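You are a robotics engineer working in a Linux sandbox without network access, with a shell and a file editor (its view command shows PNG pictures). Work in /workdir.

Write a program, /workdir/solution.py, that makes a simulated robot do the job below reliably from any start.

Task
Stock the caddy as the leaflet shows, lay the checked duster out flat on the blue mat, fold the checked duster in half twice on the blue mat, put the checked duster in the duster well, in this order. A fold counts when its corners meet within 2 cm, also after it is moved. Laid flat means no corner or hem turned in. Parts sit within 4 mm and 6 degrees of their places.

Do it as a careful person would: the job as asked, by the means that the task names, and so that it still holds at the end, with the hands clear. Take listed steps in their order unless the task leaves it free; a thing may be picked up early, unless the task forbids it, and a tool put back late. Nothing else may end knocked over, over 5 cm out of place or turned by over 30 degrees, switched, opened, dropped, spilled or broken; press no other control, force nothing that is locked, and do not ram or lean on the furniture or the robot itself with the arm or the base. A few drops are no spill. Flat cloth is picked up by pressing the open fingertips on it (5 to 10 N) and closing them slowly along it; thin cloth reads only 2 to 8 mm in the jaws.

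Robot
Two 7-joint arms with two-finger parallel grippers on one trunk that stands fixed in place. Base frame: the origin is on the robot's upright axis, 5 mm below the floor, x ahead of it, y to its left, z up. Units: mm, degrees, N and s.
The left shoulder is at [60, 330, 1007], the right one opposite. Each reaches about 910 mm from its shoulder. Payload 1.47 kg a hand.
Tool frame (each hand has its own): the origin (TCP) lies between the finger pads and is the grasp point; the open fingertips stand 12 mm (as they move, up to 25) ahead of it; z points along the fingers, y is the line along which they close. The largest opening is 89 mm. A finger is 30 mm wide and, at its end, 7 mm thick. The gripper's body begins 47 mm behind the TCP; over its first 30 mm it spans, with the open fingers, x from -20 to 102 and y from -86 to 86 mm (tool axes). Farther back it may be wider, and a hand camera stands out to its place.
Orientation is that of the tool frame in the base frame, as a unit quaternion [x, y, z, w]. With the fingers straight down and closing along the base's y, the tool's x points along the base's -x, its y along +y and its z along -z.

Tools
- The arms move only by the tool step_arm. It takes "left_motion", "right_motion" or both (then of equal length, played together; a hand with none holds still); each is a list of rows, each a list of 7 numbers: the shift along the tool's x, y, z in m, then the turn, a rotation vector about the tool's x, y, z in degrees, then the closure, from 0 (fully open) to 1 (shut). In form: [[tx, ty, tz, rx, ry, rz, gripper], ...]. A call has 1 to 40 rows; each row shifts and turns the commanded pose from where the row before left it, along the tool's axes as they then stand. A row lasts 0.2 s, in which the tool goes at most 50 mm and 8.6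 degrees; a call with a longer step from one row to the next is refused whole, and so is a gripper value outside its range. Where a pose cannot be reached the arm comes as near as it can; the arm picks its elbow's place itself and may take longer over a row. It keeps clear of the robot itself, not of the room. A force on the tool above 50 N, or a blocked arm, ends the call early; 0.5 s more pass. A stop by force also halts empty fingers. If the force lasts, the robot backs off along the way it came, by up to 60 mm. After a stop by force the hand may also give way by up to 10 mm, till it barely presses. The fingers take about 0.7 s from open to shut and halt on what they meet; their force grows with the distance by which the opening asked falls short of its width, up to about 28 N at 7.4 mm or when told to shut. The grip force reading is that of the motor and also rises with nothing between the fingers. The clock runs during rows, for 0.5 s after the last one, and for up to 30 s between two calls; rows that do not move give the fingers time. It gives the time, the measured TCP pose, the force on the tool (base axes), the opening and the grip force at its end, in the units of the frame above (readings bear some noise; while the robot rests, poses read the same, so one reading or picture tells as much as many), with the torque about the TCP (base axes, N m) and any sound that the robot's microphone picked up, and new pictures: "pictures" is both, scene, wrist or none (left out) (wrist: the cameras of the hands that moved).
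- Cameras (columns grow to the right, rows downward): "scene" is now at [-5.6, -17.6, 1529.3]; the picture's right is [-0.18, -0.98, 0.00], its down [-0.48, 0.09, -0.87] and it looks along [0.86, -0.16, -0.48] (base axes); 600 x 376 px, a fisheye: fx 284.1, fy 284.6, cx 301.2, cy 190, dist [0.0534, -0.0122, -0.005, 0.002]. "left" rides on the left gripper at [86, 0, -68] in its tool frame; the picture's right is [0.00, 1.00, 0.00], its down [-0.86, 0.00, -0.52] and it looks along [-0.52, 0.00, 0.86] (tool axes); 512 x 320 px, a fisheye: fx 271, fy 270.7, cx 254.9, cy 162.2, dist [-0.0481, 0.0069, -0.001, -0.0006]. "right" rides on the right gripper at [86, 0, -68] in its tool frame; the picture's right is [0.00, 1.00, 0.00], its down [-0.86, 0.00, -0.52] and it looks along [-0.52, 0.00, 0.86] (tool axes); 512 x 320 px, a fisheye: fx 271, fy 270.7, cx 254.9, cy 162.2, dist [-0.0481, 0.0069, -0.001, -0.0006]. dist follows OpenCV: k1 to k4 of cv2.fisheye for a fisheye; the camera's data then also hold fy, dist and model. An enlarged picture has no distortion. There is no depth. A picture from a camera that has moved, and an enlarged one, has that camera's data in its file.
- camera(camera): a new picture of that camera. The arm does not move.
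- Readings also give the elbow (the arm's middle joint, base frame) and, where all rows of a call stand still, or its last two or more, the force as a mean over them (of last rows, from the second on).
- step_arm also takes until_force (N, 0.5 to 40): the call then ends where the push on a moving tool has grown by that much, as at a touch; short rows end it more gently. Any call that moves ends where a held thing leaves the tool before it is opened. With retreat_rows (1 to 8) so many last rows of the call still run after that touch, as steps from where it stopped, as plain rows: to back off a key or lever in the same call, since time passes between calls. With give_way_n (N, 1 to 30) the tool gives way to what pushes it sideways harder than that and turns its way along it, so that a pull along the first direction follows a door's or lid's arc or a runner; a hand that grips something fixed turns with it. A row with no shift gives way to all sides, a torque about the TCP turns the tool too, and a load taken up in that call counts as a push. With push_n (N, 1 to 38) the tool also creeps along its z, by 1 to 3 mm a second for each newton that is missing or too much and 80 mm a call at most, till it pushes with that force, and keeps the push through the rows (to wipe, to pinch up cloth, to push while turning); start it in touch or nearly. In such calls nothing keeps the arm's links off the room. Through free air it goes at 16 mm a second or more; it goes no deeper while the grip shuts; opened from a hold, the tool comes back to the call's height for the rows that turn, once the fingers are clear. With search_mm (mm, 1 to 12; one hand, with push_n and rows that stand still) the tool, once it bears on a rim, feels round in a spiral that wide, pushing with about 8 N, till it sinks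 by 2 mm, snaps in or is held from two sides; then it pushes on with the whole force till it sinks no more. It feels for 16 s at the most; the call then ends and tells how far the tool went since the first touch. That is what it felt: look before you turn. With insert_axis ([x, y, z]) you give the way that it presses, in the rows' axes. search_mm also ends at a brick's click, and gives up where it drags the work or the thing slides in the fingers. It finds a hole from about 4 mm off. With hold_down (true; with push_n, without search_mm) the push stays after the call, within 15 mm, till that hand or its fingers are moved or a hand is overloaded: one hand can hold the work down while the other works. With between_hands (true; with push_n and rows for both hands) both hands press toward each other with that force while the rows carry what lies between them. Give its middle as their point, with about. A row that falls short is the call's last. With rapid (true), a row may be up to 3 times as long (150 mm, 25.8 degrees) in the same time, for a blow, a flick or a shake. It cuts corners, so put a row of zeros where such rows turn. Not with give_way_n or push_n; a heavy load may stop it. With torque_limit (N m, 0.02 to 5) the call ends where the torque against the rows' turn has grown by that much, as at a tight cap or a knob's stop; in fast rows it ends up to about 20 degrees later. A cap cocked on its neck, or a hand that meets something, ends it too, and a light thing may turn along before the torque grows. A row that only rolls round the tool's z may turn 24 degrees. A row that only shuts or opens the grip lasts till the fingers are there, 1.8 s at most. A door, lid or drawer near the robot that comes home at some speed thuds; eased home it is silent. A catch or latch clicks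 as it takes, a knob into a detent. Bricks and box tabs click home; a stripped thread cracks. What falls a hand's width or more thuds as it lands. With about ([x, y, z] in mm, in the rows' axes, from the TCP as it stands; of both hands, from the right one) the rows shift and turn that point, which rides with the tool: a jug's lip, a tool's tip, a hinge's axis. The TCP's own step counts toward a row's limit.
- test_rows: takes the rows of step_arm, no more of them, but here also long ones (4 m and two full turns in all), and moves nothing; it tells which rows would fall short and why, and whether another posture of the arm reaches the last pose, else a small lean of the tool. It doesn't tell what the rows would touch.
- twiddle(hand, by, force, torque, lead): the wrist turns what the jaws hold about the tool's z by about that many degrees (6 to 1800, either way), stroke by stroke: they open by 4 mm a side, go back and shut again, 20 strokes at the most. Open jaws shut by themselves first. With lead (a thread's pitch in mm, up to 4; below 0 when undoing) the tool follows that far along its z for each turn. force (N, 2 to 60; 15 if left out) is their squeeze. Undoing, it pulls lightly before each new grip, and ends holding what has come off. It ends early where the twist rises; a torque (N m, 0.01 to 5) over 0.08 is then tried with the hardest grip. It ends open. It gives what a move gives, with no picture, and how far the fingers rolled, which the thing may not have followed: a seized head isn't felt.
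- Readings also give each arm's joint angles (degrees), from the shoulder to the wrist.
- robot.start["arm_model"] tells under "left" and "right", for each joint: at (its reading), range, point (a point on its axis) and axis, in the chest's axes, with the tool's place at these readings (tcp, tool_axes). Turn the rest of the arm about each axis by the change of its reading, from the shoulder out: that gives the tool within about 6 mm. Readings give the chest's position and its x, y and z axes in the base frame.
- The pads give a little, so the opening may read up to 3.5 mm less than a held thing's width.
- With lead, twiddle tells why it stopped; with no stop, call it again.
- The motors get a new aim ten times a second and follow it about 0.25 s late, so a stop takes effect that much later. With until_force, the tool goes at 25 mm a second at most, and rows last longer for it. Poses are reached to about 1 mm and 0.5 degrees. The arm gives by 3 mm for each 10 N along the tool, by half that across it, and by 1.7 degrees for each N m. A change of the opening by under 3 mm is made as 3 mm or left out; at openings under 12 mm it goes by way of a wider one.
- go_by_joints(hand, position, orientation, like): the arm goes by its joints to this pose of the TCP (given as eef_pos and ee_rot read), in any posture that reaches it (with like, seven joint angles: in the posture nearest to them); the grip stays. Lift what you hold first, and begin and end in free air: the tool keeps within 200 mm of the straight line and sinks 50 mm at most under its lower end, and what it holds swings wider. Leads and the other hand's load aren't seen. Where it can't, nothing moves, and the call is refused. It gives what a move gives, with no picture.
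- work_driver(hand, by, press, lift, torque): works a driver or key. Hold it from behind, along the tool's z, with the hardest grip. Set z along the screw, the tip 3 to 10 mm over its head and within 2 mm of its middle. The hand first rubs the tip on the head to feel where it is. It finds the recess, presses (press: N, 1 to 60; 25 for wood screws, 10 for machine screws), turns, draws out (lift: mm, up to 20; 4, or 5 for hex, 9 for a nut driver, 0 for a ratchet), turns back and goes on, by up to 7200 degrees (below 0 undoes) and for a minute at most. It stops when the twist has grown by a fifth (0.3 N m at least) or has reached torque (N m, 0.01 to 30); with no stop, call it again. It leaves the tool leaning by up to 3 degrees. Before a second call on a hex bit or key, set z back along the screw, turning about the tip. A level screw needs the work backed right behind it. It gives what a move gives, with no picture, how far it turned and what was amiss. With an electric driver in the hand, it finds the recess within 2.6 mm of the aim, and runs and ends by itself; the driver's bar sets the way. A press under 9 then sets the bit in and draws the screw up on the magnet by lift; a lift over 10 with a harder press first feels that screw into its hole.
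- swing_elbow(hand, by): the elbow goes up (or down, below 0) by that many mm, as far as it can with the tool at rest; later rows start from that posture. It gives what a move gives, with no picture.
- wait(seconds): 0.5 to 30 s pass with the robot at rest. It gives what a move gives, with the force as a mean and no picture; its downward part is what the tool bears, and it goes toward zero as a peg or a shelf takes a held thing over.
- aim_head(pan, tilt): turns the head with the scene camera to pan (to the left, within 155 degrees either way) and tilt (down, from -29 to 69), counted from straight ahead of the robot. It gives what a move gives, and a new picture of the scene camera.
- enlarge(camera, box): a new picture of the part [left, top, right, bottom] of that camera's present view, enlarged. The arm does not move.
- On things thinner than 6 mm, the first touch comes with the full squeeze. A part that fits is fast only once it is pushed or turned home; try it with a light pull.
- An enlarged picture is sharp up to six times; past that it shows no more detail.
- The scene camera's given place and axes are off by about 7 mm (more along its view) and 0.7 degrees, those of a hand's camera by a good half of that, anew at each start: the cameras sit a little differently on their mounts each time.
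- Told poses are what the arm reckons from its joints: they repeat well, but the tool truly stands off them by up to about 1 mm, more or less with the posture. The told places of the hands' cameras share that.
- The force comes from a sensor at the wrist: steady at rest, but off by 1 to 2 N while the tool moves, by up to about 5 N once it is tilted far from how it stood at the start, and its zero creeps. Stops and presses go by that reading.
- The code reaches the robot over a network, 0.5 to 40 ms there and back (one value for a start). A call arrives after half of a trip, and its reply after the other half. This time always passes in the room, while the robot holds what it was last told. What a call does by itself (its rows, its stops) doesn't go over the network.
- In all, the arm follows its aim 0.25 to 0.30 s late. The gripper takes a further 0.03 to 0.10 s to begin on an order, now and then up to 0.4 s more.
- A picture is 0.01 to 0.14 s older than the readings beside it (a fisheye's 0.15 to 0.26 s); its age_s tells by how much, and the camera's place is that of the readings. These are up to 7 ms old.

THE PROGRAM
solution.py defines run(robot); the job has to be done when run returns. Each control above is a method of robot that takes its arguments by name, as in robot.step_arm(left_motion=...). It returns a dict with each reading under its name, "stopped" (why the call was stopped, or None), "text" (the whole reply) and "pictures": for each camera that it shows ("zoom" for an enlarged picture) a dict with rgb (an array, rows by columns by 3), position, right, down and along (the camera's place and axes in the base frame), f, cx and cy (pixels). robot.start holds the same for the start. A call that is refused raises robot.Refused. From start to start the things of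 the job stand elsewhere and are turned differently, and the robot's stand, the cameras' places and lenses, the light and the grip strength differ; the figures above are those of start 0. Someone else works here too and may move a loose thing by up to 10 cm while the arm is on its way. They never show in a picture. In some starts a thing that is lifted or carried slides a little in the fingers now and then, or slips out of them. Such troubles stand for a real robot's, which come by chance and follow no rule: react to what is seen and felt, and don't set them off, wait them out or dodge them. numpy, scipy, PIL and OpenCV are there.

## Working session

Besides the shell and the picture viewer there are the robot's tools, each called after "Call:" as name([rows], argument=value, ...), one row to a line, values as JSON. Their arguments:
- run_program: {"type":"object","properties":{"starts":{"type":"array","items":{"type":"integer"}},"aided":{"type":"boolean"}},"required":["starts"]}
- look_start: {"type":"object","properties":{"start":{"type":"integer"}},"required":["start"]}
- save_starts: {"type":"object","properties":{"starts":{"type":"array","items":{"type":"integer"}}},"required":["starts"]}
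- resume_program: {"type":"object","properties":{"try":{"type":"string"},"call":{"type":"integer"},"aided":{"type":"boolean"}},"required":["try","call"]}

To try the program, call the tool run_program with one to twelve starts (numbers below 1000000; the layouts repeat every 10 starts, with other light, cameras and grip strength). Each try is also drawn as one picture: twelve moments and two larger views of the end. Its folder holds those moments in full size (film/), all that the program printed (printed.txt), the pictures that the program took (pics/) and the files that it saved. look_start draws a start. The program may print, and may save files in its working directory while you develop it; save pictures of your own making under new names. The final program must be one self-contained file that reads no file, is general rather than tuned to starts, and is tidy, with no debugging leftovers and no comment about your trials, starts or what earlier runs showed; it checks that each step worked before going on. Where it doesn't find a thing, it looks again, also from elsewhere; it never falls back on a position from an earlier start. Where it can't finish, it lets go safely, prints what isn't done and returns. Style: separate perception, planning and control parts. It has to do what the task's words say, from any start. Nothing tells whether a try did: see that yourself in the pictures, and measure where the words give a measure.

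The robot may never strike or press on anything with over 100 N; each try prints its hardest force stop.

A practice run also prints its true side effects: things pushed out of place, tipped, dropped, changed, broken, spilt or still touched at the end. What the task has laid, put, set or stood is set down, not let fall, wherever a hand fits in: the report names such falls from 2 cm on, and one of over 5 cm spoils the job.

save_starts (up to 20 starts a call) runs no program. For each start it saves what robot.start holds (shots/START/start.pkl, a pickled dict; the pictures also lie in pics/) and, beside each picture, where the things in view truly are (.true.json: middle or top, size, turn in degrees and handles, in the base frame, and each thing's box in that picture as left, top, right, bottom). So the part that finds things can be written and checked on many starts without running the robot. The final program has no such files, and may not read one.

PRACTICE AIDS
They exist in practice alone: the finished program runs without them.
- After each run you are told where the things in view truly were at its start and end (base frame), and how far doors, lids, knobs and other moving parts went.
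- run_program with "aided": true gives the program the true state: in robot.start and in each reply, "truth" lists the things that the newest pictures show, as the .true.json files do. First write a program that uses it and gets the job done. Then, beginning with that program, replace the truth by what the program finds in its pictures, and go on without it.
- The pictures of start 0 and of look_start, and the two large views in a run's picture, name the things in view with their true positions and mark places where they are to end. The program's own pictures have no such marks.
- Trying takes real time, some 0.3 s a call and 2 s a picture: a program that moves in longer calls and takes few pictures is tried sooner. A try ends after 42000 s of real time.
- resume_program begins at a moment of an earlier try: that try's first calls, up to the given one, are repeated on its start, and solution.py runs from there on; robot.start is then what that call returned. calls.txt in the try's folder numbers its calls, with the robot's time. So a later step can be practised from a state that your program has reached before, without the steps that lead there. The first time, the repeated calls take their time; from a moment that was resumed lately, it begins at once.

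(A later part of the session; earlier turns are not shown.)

```bash
cd /workdir && ls && wc -l src/* && cat src/p1_base.py src/p2_models.py
```

```text
lib.py
mont.py
pics
runs
shots
solution.py
src
start0
tmp
   85 src/explib.py
  169 src/p1_base.py
  134 src/p2_models.py
  215 src/p3_see.py
  173 src/p4_parts.py
  776 total
"""Stock a blackboard caddy, then spread, fold and stow the checked duster.

Lengths are in mm and angles in degrees, in the robot's base frame unless said otherwise.
The file has five parts: models of the things, perception, planning, control and the job.
"""
import itertools
from dataclasses import dataclass, field

import cv2
import numpy as np
from scipy import ndimage
from scipy.spatial.transform import Rotation

# ======================================================================================
# Geometry and models of the things
# ======================================================================================

UP = np.array([0.0, 0.0, 1.0])
HANDS = ("left", "right")


class Trouble(Exception):
    """A step did not work out as planned."""


def vec(*values):
    return np.array(values, float)


def norm(v):
    return np.linalg.norm(v, axis=-1)


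def unit(v):
    v = np.asarray(v, float)
    return v / np.maximum(norm(v), 1e-9)[..., None]


def wrap(angle, period=360.0):
    return (angle + period / 2) % period - period / 2


def heading(v):
    return float(np.degrees(np.arctan2(v[1], v[0])))


def toward(angle):
    """The level unit vector with this heading."""
    return vec(np.cos(np.radians(angle)), np.sin(np.radians(angle)), 0)


def turn(rotvec):
    return cv2.Rodrigues(np.radians(np.asarray(rotvec, float)))[0]


def turn_z(angle):
    return turn([0, 0, angle])


def angle_between(a, b):
    """The angle between two rotation matrices."""
    return float(np.degrees(np.arccos(np.clip((np.trace(a.T @ b) - 1) / 2, -1, 1))))


class Pose:
    """A rigid frame: origin p and axes R (columns). Calling it maps points out of the frame."""

    def __init__(self, p=(0, 0, 0), R=None):
        self.p = np.array(p, float)
        self.R = np.eye(3) if R is None else np.array(R, float)

    def __call__(self, points):
        return np.asarray(points, float) @ self.R.T + self.p

    def __mul__(self, other):
        return Pose(self(other.p), self.R @ other.R)

    def local(self, points):
        return (np.asarray(points, float) - self.p) @ self.R

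    def inverse(self):
        return Pose(-self.p @ self.R, self.R.T)

    def shifted(self, shift):
        return Pose(self.p + shift, self.R)

    def nudged(self, change):
        """This frame after a shift and a turn (six numbers) along its own axes."""
        return self * Pose(change[:3], turn(change[3:]))

    def slid(self, change):
        """This frame after a shift along the base's axes and a turn about the vertical."""
        return Pose(self.p + change[:3], turn_z(change[3]) @ self.R)

    @property
    def yaw(self):
        return heading(self.R[:, 0])


@dataclass
class Box:
    pose: Pose
    size: np.ndarray
    kind: str = ""

    @staticmethod
    def spanning(xs, ys, zs, kind=""):
        span = np.array([xs, ys, zs], float)
        return Box(Pose(span.mean(1)), np.ptp(span, axis=1), kind)

    def placed(self, frame):
        return Box(frame * self.pose, self.size, self.kind)

    def corners(self):
        return self.pose(np.array(list(itertools.product((-0.5, 0.5), repeat=3))) * self.size)

    def distance(self, points):
        """Signed distance of points from the surface, negative inside."""
        out = np.abs(self.pose.local(points)) - self.size / 2
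        return norm(np.maximum(out, 0)) + np.minimum(out.max(-1), 0)

    def hit(self, origin, rays):
        """How far each ray runs before it enters the box; infinite where it misses."""
        start, way = self.pose.local(origin), rays @ self.pose.R
        way = np.where(np.abs(way) < 1e-9, 1e-9, way)
        a, b = (-self.size / 2 - start) / way, (self.size / 2 - start) / way
        enter, leave = np.minimum(a, b).max(-1), np.maximum(a, b).min(-1)
        return np.where((enter < leave) & (enter > 0), enter, np.inf)

    def edge_points(self, spacing):
        """Points along the twelve edges, and the edges' directions there."""
        points, directions = [], []
        for axis in range(3):
            count = max(1, int(self.size[axis] / spacing))
            for signs in itertools.product((-0.5, 0.5), repeat=2):
                row = np.tile(np.insert(signs, axis, 0.0), (count, 1))
                row[:, axis] = (np.arange(count) + 1) / (count + 1) - 0.5
                points.append(row * self.size)
                directions.append(np.tile(self.pose.R[:, axis], (count, 1)))
        return self.pose(np.vstack(points)), np.vstack(directions)


@dataclass
class Rim:
    """A level rectangle that shows as an edge: its inside (sign 1) or outside (-1) has the mark."""
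    centre: tuple
    size: tuple
    mark: str
    sign: int = 1

    def points(self):
        """Points along the four sides, and the outward directions there."""
        points, outward = [], []
        for axis, side in itertools.product((0, 1), (-1, 1)):
            length = self.size[1 - axis]
            row = np.zeros((int(1.5 * np.sqrt(length)), 3))
            row[:, axis] = side * self.size[axis] / 2
            row[:, 1 - axis] = np.linspace(-1, 1, len(row)) * (length / 2 - 5)
            points.append(row + self.centre)
            outward.append(np.tile(side * np.eye(3)[axis], (len(row), 1)))
        return np.vstack(points), np.vstack(outward)


def walls(centre, inner, thickness, height, kind):
    """The four walls round a rectangular pocket."""
    (x, y), a, b, t = centre, inner[0] / 2, inner[1] / 2, thickness
    return ([Box.spanning((x + s * a, x + s * (a + t)), (y - b - t, y + b + t), (0, height), kind) for s in (-1, 1)]
            + [Box.spanning((x - a, x + a), (y + s * b, y + s * (b + t)), (0, height), kind) for s in (-1, 1)])


# Colours after white balance: hue, its spread, least and most saturation.
COLOURS = {
    "green": (150, 48, 0.10, 1.2),
    "mat": (215, 32, 0.28, 1.2),
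    "blue": (208, 24, 0.35, 1.2),
    "pink": (335, 22, 0.22, 0.72),
    "yellow": (54, 14, 0.55, 1.2),
    "white": (0, 360, -1.0, 0.20),
    "red": (2, 20, 0.58, 1.2),
    "wood": (28, 18, 0.28, 0.80),
    "duster": (35, 40, 0.30, 1.2),
}
MOUNT_DEVIATION = (5, 5, 5, 0.6, 0.6, 0.6)

# The caddy's frame lies in the middle of the duster well's floor, x away from the robot, y to the sockets.
SOCKETS = {"blue": (76, 214.5), "pink": (24, 214.5), "yellow": (-28, 214.5), "white": (-80, 214.5)}
TRAY, BORE = (43, 138), (-68, 137)
WELL_SIZE, WELL_HEIGHT, SOCKET_HEIGHT, TRAY_HEIGHT, BORE_HEIGHT = 212, 29.6, 23.3, 12, 30
BOARD_LEVEL, TABLE_LEVEL = -5, -16
CADDY = [Box.spanning((-111, 111), (-111, 253), (BOARD_LEVEL, 0), "green"),
         Box(Pose([*BORE, BORE_HEIGHT / 2]), vec(35.5, 35.5, BORE_HEIGHT), "green"),
         *walls((0, 0), (WELL_SIZE, WELL_SIZE), 5, WELL_HEIGHT, "green"),
         *walls(TRAY, (112, 38), 3.5, TRAY_HEIGHT, "green"),
         *(wall for colour, at in SOCKETS.items() for wall in walls(at, (26.2, 60.2), 3.6, SOCKET_HEIGHT, colour))]
CADDY_RIMS = [Rim((0, 0, WELL_HEIGHT), (222, 222), "green"), Rim((*BORE, BORE_HEIGHT), (35.5, 35.5), "bright"),
              *(Rim((*at, SOCKET_HEIGHT), size, "bright", sign) for at in SOCKETS.values()
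                for size, sign in (((33.4, 67.4), 1), ((26.2, 60.2), -1)))]
MAT_SIZE = vec(380, 480)
MAT = [Box(Pose([0, 0, -0.01]), vec(*MAT_SIZE, 0.02), "mat")]
MAT_RIMS = [Rim((0, 0, 0), MAT_SIZE, "mat")]
# The board under the caddy, with the chalk holder's stand and the cleats that the cartons come between.
BOARD = Box.spanning((-218, 122), (-179, 321), (TABLE_LEVEL, BOARD_LEVEL))
STAND = Box.spanning((-37, -1), (-173, -137), (BOARD_LEVEL, 19))
CLEATS = [Box(Pose([x, y, -1]), vec(7, 34, 8)) for x in (-189, -156) for y in (14, 102, 190, 278)]


@dataclass
class Part:
    """A box-shaped part. Its frame lies in its middle with z up; mark is its dark label or felt."""
    name: str
    colour: str
    size: np.ndarray
    place: tuple
    mouth: float
    mark: Box = None
    rounding: float = 0.0
    seat_turns = (0, 180)

    def box(self, pose):
        return Box(pose, self.size)

    def seat(self, caddy, yaw=0):
        return caddy * Pose([*self.place, self.size[2] / 2], turn_z(yaw))

    def contour(self, pose, eye):
        """Points and directions of the edges that face the eye."""
        box = Box(pose, self.size - self.rounding)
        points, directions = box.edge_points(4)
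        seen = box.hit(eye, unit(points - eye)) > norm(points - eye) - 0.3
        return points[seen], directions[seen]

    def skin(self, pose, eye):
        """Points on the faces that turn to the eye, in the part's frame, weighted by their apparent area."""
        points, weights = [], []
        for axis, side in itertools.product(range(3), (-1, 1)):
            spans = [np.linspace(3 - s / 2, s / 2 - 3, int(s / 4)) for s in self.size]
            spans[axis] = [side * self.size[axis] / 2]
            face = np.array(list(itertools.product(*spans)))
            points.append(face)
            weights.append(side * unit(pose.local(eye) - face)[:, axis])
        points, weights = np.vstack(points), np.concatenate(weights)
        return points[weights > 0.12], weights[weights > 0.12]

    def lookalikes(self, pose):
        """The poses in which the part fills the same space."""
        turns = Rotation.create_group("O").as_matrix().round()
        return [pose * Pose(R=R) for R in turns if np.allclose(np.abs(R) @ self.size, self.size)]


class Rod(Part):
    """The chalk holder: a round red body with a white stick of chalk at its upper end."""
    seat_turns = tuple(range(0, 360, 15))
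    profile = ((-52, 27, 38, 38.1, 52), (8, 8, 6.2, 4.9, 4.9))

    def contour(self, pose, eye):
        axis = pose.R[:, 2]
        side = unit(np.cross(axis, pose.p - eye))
        away = np.cross(side, axis) * np.sign(axis @ (eye - pose.p))
        heights = np.r_[np.arange(-48, 36, 4.0), 43, 46, 49]
        radii = np.interp(heights, *self.profile)
        points = [pose.p + np.outer(heights, axis) + s * np.outer(radii, side) for s in (-1, 1)]
        directions = [np.tile(axis, (2 * len(heights), 1))]
        arc = np.radians(np.linspace(-55, 55, 7))
        for height, radius in ((51.5, 4.6), (-51.5, -7.7)):
            points.append(pose.p + height * axis + radius * (np.outer(np.cos(arc), away) + np.outer(np.sin(arc), side)))
            directions.append(np.outer(np.cos(arc), side) - np.outer(np.sin(arc), away))
        return np.vstack(points), np.vstack(directions)

    def skin(self, pose, eye):
        facing = heading(pose.local(eye))
        points = [8 * toward(facing + a) + z * UP for a in (-35, 0, 35) for z in range(-48, 30, 4)]
        return np.array(points), np.ones(len(points))

    def lookalikes(self, pose):
        return [pose]


CARTON_LABEL = Box.spanning((-13, 13), (-23, 23), (12, 35))
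# In the order of the leaflet's steps; within a step the farther place comes first.
PARTS = [*(Part(f"{colour} carton", colour, vec(24, 58, 85), at, SOCKET_HEIGHT, CARTON_LABEL)
           for colour, at in SOCKETS.items()),
         Part("board rubber", "wood", vec(110, 36, 36), TRAY, TRAY_HEIGHT,
              Box.spanning((-56, 56), (-19, 19), (-19, -7)), rounding=1.0),
         Rod("chalk holder", "red", vec(16, 16, 104), BORE, BORE_HEIGHT)]

MAX_OPENING = 89.0


def fingertip_lead(opening):
    """How far the fingertips stand ahead of the TCP."""
    return float(np.interp(opening, (0, 25, 45, 70, 89), (25, 24.5, 22.5, 18, 12)))


def hand_boxes(opening):
    """A hand's shape in its tool frame: the two fingers first, the camera last."""
    tip, gap = fingertip_lead(opening), opening / 2
    boxes = [Box.spanning((-15, 15), (s * gap, s * (gap + 11)), (tip - 38, tip)) for s in (-1, 1)]
    for s in (-1, 1):
        boxes += [Box.spanning((-14, 14), (s * (gap - 2), s * (gap + 19)), (tip - 50, tip - 38)),
                  Box.spanning((-12, 12), (s * (gap - 10), s * (gap + 33)), (tip - 64, tip - 50)),
                  Box.spanning((-8, 8), (0, s * (gap + 44)), (tip - 95, tip - 64))]
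    return boxes + [Box.spanning((-23, 23), (-50, 50), (-90, -45)), Box.spanning((-38, 38), (-48, 48), (-250, -90)),
                    Box.spanning((-56, -30), (-18, 18), (-117, -75)), Box.spanning((66, 107), (-18, 18), (-97, -57))]
```

```bash
cd /workdir && cat src/p3_see.py src/p4_parts.py
```

```text
# ======================================================================================
# Perception: pictures, edges and model fitting
# ======================================================================================

class View:
    """An enlarged (pinhole) picture with its camera's pose, corrected for the mounting error."""

    def __init__(self, picture, mount=np.zeros(6), white=np.ones(3), screens=()):
        self.raw = picture["rgb"].astype(np.float32)
        axes = np.array([picture["right"], picture["down"], picture["along"]], float).T
        self.told = Pose(picture["position"], Rotation.from_matrix(axes).as_matrix())
        self.f, self.centre = picture["f"], vec(picture["cx"], picture["cy"])
        self.screens = list(screens)
        self.correct(mount)
        self.balance(white)

    def correct(self, mount):
        self.pose = self.told.nudged(mount)

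    def balance(self, white):
        self.rgb = self.raw / np.asarray(white, np.float32)
        hsv = cv2.cvtColor(cv2.GaussianBlur(self.rgb, (0, 0), 0.8), cv2.COLOR_RGB2HSV)
        self.hue, self.saturation, self.value = cv2.split(hsv)
        self.likenesses = {}

    def project(self, points):
        local = self.pose.local(points)
        return self.centre + self.f * local[..., :2] / np.maximum(local[..., 2:], 1.0)

    def rays(self, pixels):
        flat = (np.asarray(pixels, float) - self.centre) / self.f
        return unit(np.concatenate([flat, np.ones_like(flat[..., :1])], -1) @ self.pose.R.T)

    def on_level(self, pixels, z):
        """Where the rays through these pixels meet the level z."""
        rays = self.rays(pixels)
        return self.pose.p + rays * ((z - self.pose.p[2]) / np.minimum(rays[..., 2:], -1e-3))

    def within(self, pixels, margin=3):
        limit = vec(*self.raw.shape[1::-1]) - 1 - margin
        return np.all((pixels > margin) & (pixels < limit), -1)

    def scale_at(self, points):
        """Pixels per mm."""
        return self.f / np.maximum(self.pose.local(points)[..., 2], 1.0)

    def sees(self, points, boxes=()):
        """Which points lie in the picture, hidden neither by the boxes nor by the hands."""
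        offset = points - self.pose.p
        rays, reach = unit(offset), norm(offset)
        seen = self.within(self.project(points))
        for box in [*boxes, *self.screens]:
            seen &= box.hit(self.pose.p, rays) > reach - 0.5
        return seen

    def plan(self, image, frame, half, step):
        """The image drawn onto the x-y plane of frame: rows run along x and columns along y."""
        shape = (2 * np.asarray(half) / step).astype(int) + 1
        basis = np.column_stack([frame.R[:, 1] * step, frame.R[:, 0] * step,
                                 frame([-half[0], -half[1], 0]) - self.pose.p])
        lens = np.array([[self.f, 0, self.centre[0]], [0, self.f, self.centre[1]], [0, 0, 1]])
        return cv2.warpPerspective(np.asarray(image, np.float32), lens @ self.pose.R.T @ basis,
                                   (int(shape[1]), int(shape[0])), flags=cv2.INTER_LINEAR | cv2.WARP_INVERSE_MAP)

    def likeness(self, colour):
        """How well each pixel matches a named colour, from 0 to 1."""
        if colour not in self.likenesses:
            hue, spread, low, high = COLOURS[colour]
            fit = np.minimum.reduce([(spread - np.abs(wrap(self.hue - hue))) / 6, (self.saturation - low) / 0.06,
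                                     (high - self.saturation) / 0.06, (self.value - 8) / 6])
            self.likenesses[colour] = np.clip(0.5 + fit, 0, 1).astype(np.float32)
        return self.likenesses[colour]


def sample(image, pixels):
    """Interpolated values of an image at pixel positions of any shape."""
    pixels = np.asarray(pixels, np.float32)
    flat = pixels.reshape(-1, 2)
    padded = np.zeros((len(flat) // 1024 + 1, 1024, 2), np.float32)
    padded.reshape(-1, 2)[:len(flat)] = flat
    values = cv2.remap(image, padded, None, cv2.INTER_LINEAR, borderMode=cv2.BORDER_REPLICATE)
    return values.reshape(-1, *image.shape[2:])[:len(flat)].reshape(pixels.shape[:-1] + image.shape[2:])


def white_point(view):
    """The camera's colour cast, taken from the bright, nearly grey surfaces in view."""
    pixels = cv2.GaussianBlur(view.raw, (0, 0), 2).reshape(-1, 3)
    darkest = pixels.min(1)
    grey = (darkest > 0.62 * pixels.max(1)) & (pixels.max(1) < 250)
    if grey.sum() < 500:
        return np.ones(3)
    bright = pixels[grey & (darkest > 0.7 * np.percentile(darkest[grey], 98))]
    return np.median(bright / bright.mean(1, keepdims=True), axis=0)


def edge_normals(view, points, directions):
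    pixels = view.project(points)
    along = unit(view.project(points + directions) - pixels)
    return pixels, np.stack([-along[:, 1], along[:, 0]], -1)


def find_edges(view, pixels, normals, reach, inside=None):
    """Searches up to reach pixels along each normal for a colour step; gives its place and contrast.

    With inside, a likeness picture, steps are preferred where that likeness falls along the normal.
    """
    if len(pixels) == 0:
        return pixels, np.zeros(0)
    steps = np.arange(-np.ceil(reach) - 2, np.ceil(reach) + 2.1, 0.5)
    line = pixels[:, None] + steps[None, :, None] * normals[:, None]
    side = normals[:, None, ::-1] * [1, -1]
    profile = np.mean([sample(view.rgb, line + k * side) for k in (-2, -1, 0, 1, 2)], axis=0)
    slope = 2 * norm(ndimage.gaussian_filter1d(profile, 1.4, axis=1, order=1, mode="nearest"))
    peak = (slope >= np.roll(slope, 1, 1)) & (slope > np.roll(slope, -1, 1)) & (np.abs(steps) <= reach)
    score = np.sqrt(slope) * peak * np.exp(-0.7 * (steps / reach) ** 2)
    if inside is not None:
        like = sample(inside, line)
        score *= np.clip(np.roll(like, 4, 1) - np.roll(like, -4, 1), 0.0, 0.5) + 0.03
    rows, best = np.arange(len(pixels)), np.clip(score.argmax(1), 1, len(steps) - 2)
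    before, at, after = (slope[rows, best + k] for k in (-1, 0, 1))
    offset = steps[best] + np.clip(0.25 * (before - after) / np.minimum(before - 2 * at + after, -1e-6), -0.5, 0.5)
    contrast = (score[rows, best] > 0) * at / (norm(profile[rows, best]) + 40)
    return pixels + offset[:, None] * normals, contrast


def solve(residuals, start, prior, scale, rounds=3):
    """Robust Gauss-Newton steps; each parameter is held near zero with its prior deviation."""
    x, hold = np.array(start, float), 1 / np.asarray(prior, float) ** 2
    for _ in range(rounds):
        r = residuals(x)
        slopes = np.stack([(residuals(x + 0.01 * e) - r) / 0.01 for e in np.eye(len(x))], -1)
        weighted = slopes.T / (1 + (r / scale) ** 2) ** 2
        x -= np.linalg.solve(weighted @ slopes + np.diag(hold), weighted @ r + hold * x)
    return x


class Outline:
    """Where the rims of a model were found in a view."""

    def __init__(self, view, frame, rims, reach, others=()):
        parts, self.expected = [], 0
        for rim in rims:
            points, outward = rim.points()
            seen = view.sees(frame(points), others)
            points, outward = points[seen], outward[seen]
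            pixels, normals = edge_normals(view, frame(points), np.cross(outward, UP) @ frame.R.T)
            normals *= np.sign(np.sum(normals * (view.project(frame(points + outward)) - pixels), -1))[:, None]
            inside = np.log(view.value + 10) if rim.mark == "bright" else view.likeness(rim.mark)
            found, contrast = find_edges(view, pixels, normals * rim.sign, reach, inside)
            parts.append([part[contrast > 0.025] for part in (points, found, normals)])
            self.expected += len(points)
        self.view = view
        self.points, self.found, self.normals = map(np.vstack, zip(*parts))

    def misses(self, frame):
        return np.sum((self.view.project(frame(self.points)) - self.found) * self.normals, -1)

    def support(self, frame):
        """The share of the expected border that lies where the model puts it."""
        return float(np.sum(np.abs(self.misses(frame)) < 1.2)) / max(self.expected, 30)


def match_model(view, boxes, colour, around, half, heights, yaws):
    """The level frame near around at which the model's plan best matches the view's patches of colour."""
    step = 3.0
    corners = np.vstack([box.corners() for box in boxes])
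    low, high = corners.min(0) - 18, corners.max(0) + 18
    xs, ys = np.meshgrid(np.arange(low[0], high[0], step), np.arange(low[1], high[1], step), indexing="ij")
    template = np.full(xs.shape, -1, np.float32)
    for box in sorted(boxes, key=lambda b: b.pose.p[2]):
        covered = box.distance(np.stack([xs, ys, np.full(xs.shape, box.pose.p[2])], -1)) < 1
        template[covered] = 1 if box.kind == colour else -3
    patches, middle, best = 2 * view.likeness(colour) - 1, (low[2] + high[2]) / 2, (-np.inf, None)
    for height, yaw in itertools.product(heights, yaws):
        frame = around.slid(vec(0, 0, height, yaw))
        plan = view.plan(patches, frame.shifted(middle * UP), half, step)
        _, score, _, (column, row) = cv2.minMaxLoc(cv2.matchTemplate(plan, template, cv2.TM_CCORR))
        if score > best[0]:
            best = score, frame * Pose([row * step - half[0] - low[0], column * step - half[1] - low[1], 0])
    return best[1]


def fit_model(view, frame, rims, prior=(30, 30, 30, 5), reaches=(8, 5, 3, 2), others=()):
    """Refines a level frame on one view's edges; gives it with its support."""
    change = np.zeros(4)
    for reach in reaches:
        outline = Outline(view, frame.slid(change), rims, reach, others)
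        change = solve(lambda x: outline.misses(frame.slid(x)), change, prior, reach / 1.5)
    return frame.slid(change), outline.support(frame.slid(change))


def calibrate(views, frames, rims, prior=(30, 30, 30, 5)):
    """Finds a camera's mounting error and a model's frame from views of it taken in several postures.

    frames holds the model's frame as each view alone puts it, then the frame to start from.
    """
    outlines = [Outline(view, frame, rims, 3) for view, frame in zip(views, frames)]

    def misses(x):
        for view in views:
            view.correct(x[:6])
        return np.concatenate([outline.misses(frames[-1].slid(x[6:])) for outline in outlines])

    prior = (*MOUNT_DEVIATION, *prior)
    x = solve(misses, np.zeros(10), prior, 100.0)
    for reach in (3, 2, 2):
        x = solve(misses, x, prior, reach)
        misses(x)
        outlines = [Outline(view, frames[-1].slid(x[6:]), rims, reach) for view in views]
    x = solve(misses, x, prior, 1.0)
    misses(x)
    frame = frames[-1].slid(x[6:])
    return x[:6], frame, min(outline.support(frame) for outline in outlines)


# ======================================================================================
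# Perception: the parts
# ======================================================================================

def fit_part(part, views, pose_of, prior, others, reaches):
    """Fits pose_of(x) to the edges in the views, searching within each of reaches (mm) in turn."""
    x = np.zeros(len(prior))
    for reach in reaches:
        pose, marks = pose_of(x), []
        for view in views:
            points, directions = part.contour(pose, view.pose.p)
            seen = view.sees(points, others)
            pixels, normals = edge_normals(view, points[seen], directions[seen])
            scale = view.scale_at(pose.p)
            found, contrast = find_edges(view, pixels, normals, max(2.0, reach * scale))
            clear = contrast > 0.015
            marks.append((view, pose.local(points[seen][clear]), found[clear], normals[clear] / np.sqrt(scale)))

        def misses(y):
            moved = pose_of(y)
            return np.concatenate([np.sum((v.project(moved(p)) - f) * n, -1) for v, p, f, n in marks])

        x = solve(misses, x, prior, max(1.2, reach), rounds=2)
    return pose_of(x)


def colour_match(part, view, pose, others):
    """How much of the part's skin shows its colour, and how much darker its mark is (None if hidden)."""
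    local, weights = part.skin(pose, view.pose.p)
    weights = weights * view.sees(pose(local), others)
    pixels = view.project(pose(local))
    marked = part.mark.distance(local) < 0 if part.mark else np.zeros(len(local), bool)
    if weights[~marked].sum() < 8:
        return 0.0, None
    fill = np.average(sample(view.likeness(part.colour), pixels), weights=weights * ~marked)
    if weights[marked].sum() < 4:
        return fill, None
    value = sample(view.value, pixels)
    return fill, 1 - np.percentile(value[marked & (weights > 0)], 40) / (np.median(value[~marked & (weights > 0)]) + 1)


def edge_match(part, view, pose, others):
    """The share of the part's visible edges that the picture shows."""
    points, directions = part.contour(pose, view.pose.p)
    seen = view.sees(points, others)
    pixels, normals = edge_normals(view, points[seen], directions[seen])
    slack = max(1.2, (0.7 + part.rounding / 2) * view.scale_at(pose.p))
    found, contrast = find_edges(view, pixels, normals, 2 * slack)
    shown = np.clip(contrast / 0.015 - 0.7, 0, 1) * (norm(found - pixels) < slack)
    return shown.sum() / max(len(pixels), 0.35 * len(points))


def judge_part(part, views, pose, others, like=None):
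    """Picks the way up that the part's mark shows, and scores the pose from 0 to 1."""
    def looks(option):
        matches = [colour_match(part, view, option, others) for view in views]
        darker = [d for _, d in matches if d is not None]
        return np.mean([f for f, _ in matches]) * (np.interp(np.mean(darker), (0.1, 0.6), (0.5, 1)) if darker else 0.9)

    def preference(option):
        if like is None:
            return 0.06 * option.R[2, 2]
        return 0.1 * option.R[:, 2] @ like.R[:, 2] + 0.01 * option.R[:, 0] @ like.R[:, 0]

    colour, pose = max(((looks(o), o) for o in part.lookalikes(pose)), key=lambda c: c[0] + preference(c[1]))
    return colour * np.mean([edge_match(part, view, pose, others) for view in views]), pose


def find_rectangles(view, colour, centre, half, size, count):
    """The likeliest level rectangles of this size and colour in the plane through centre, with their scores."""
    step, found = 2.0, []
    rows, columns = np.round(np.asarray(size) / step).astype(int)
    smooth = cv2.GaussianBlur(view.rgb, (0, 0), max(0.8, 0.8 * float(view.scale_at(centre))))
    picture = np.dstack([np.log(smooth + 15), view.likeness(colour)])
    for yaw in range(0, 180, 6):
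        frame = Pose(centre, turn_z(yaw))
        plan = view.plan(picture, frame, (half, half), step)
        across, along = (norm(cv2.Sobel(plan[..., :3], cv2.CV_32F, *order)) for order in ((0, 1), (1, 0)))
        ends = cv2.blur(np.clip(2 * (across - along), 0, 1), (columns - 2, 1)) + 0.08
        sides = cv2.blur(np.clip(2 * (along - across), 0, 1), (1, rows - 2)) + 0.08
        score = (np.roll(ends, rows // 2, 0) * np.roll(ends, rows // 2 - rows, 0) * np.roll(sides, columns // 2, 1)
                 * np.roll(sides, columns // 2 - columns, 1) * cv2.blur(plan[..., 3], (columns - 2, rows - 2)) ** 3)
        for _ in range(count):
            _, top, _, (column, row) = cv2.minMaxLoc(score)
            found.append((top ** 0.25, frame * Pose([row * step - half, column * step - half, 0])))
            cv2.circle(score, (column, row), 6, 0, -1)
    kept = []
    for score, frame in sorted(found, key=lambda f: -f[0]):
        if len(kept) < count and score > 0.25 and all(norm(frame.p - other.p) > 10 for _, other in kept):
            kept.append((score, frame))
    return kept


def box_guesses(part, view, caddy, centre, half):
    """Poses in which a box-shaped part might rest near centre, found by its top face."""
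    guesses = []
    for up in {size: axis for axis, size in enumerate(part.size)}.values():
        R = np.roll(np.eye(3), 2 - up, axis=0)
        size = R @ part.size
        for level in (TABLE_LEVEL, BOARD_LEVEL):
            top = vec(centre[0], centre[1], caddy.p[2] + level + size[2])
            for score, frame in find_rectangles(view, part.colour, top, half, size[:2], 3):
                guesses.append((score, frame * Pose([0, 0, -size[2] / 2], R)))
    return [pose for _, pose in sorted(guesses, key=lambda g: -g[0])[:8]]


def rod_guesses(part, view, caddy):
    """Poses in which the holder might stand or lie, found by the ends of the red patches."""
    count, labels, stats, _ = cv2.connectedComponentsWithStats((view.likeness(part.colour) > 0.5).astype(np.uint8))
    guesses = []
    for label in sorted(range(1, count), key=lambda k: -stats[k, cv2.CC_STAT_AREA])[:8]:
        pixels = np.argwhere(labels == label)[:, ::-1].astype(float)
        middle = pixels.mean(0)
        if not 120 < len(pixels) / view.scale_at(view.on_level(middle, caddy.p[2] + 30)) ** 2 < 4000:
            continue
        way = np.linalg.svd(pixels - middle, full_matrices=False)[2][0]
        ends = middle + np.outer(np.percentile((pixels - middle) @ way, (1, 99)), way)
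        for (tip, butt), level in itertools.product((ends, ends[::-1]), (TABLE_LEVEL, BOARD_LEVEL)):
            z = caddy.p[2] + level
            guesses.append(Pose(view.on_level(tip, z + 90) - 38 * UP))
            neck, axis = view.on_level(tip, z + 8), unit(view.on_level(tip, z + 8) - view.on_level(butt, z + 8))
            guesses.append(Pose(neck - 38 * axis, np.column_stack([UP, np.cross(axis, UP), axis])))
    return guesses


def follow_part(part, views, pose, others):
    """Refines a pose that is already near the truth; gives its score and the pose."""
    fitted = fit_part(part, views, pose.nudged, (2, 2, 2, 1, 1, 1), others, (4, 2.5, 1.5, 1))
    return judge_part(part, views, fitted, others, like=pose)


def search_part(part, view, caddy, centre, half, others):
    """Looks for a part in any resting pose within half of centre; gives the best score and pose."""
    rod = isinstance(part, Rod)
    results = [(0.0, None)]
    for guess in rod_guesses(part, view, caddy) if rod else box_guesses(part, view, caddy, centre, half):
        longest = guess.R[:, part.size.argmax()]
        standing = abs(longest[2]) > 0.9
        for tilt in (0,) if standing else (0, -12, 12):
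            start = Pose(guess.p, turn(tilt * np.cross(longest, UP)) @ guess.R)
            give = 2.0 if tilt else 0.3
            pose = fit_part(part, [view], lambda x: Pose(start.p + x[:3], turn(x[3:]) @ start.R),
                            (5, 5, 0.5, give, give, 5), others, (5, 3, 2, 1))
            score, pose = judge_part(part, [view], pose, others)
            results.append((score - 0.012 * abs(gap_below(part, pose, caddy)) - 0.02 * bool(tilt), pose))
    return max(results, key=lambda r: r[0])


def gap_below(part, pose, caddy):
    """How far the part would hover above the table, the board or the caddy's floor."""
    points = caddy.local(part.box(pose).edge_points(5)[0])
    ground = np.full(len(points), float(TABLE_LEVEL))
    for box in (BOARD, CADDY[0]):
        over = np.all(np.abs(box.pose.local(points))[:, :2] < box.size[:2] / 2, -1)
        ground[over] = box.pose.p[2] + box.size[2] / 2
    return float((points[:, 2] - ground).min())


def held_part(part, view, tool, hold, others):
    """Where a part sits in the jaws (in the tool's frame), which may differ from hold by a slip along the pads."""
    results = []
    for slip in itertools.product((0, -7, 7), (0, 8), (0, -9, 9)):
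        def pose_of(x):
            return tool * Pose(x[:3] + [slip[0], 0, slip[1]], turn(x[3:] + [0, slip[2], 0])) * hold

        pose = fit_part(part, [view], pose_of, (3, 0.3, 3, 0.2, 2, 0.2), others, (4, 2.5, 1.5, 1, 0.7))
        results.append((edge_match(part, view, pose, others) * colour_match(part, view, pose, others)[0], pose))
        if results[-1][0] > 0.75:
            break
    score, pose = max(results, key=lambda r: r[0])
    return score, tool.inverse() * pose
```

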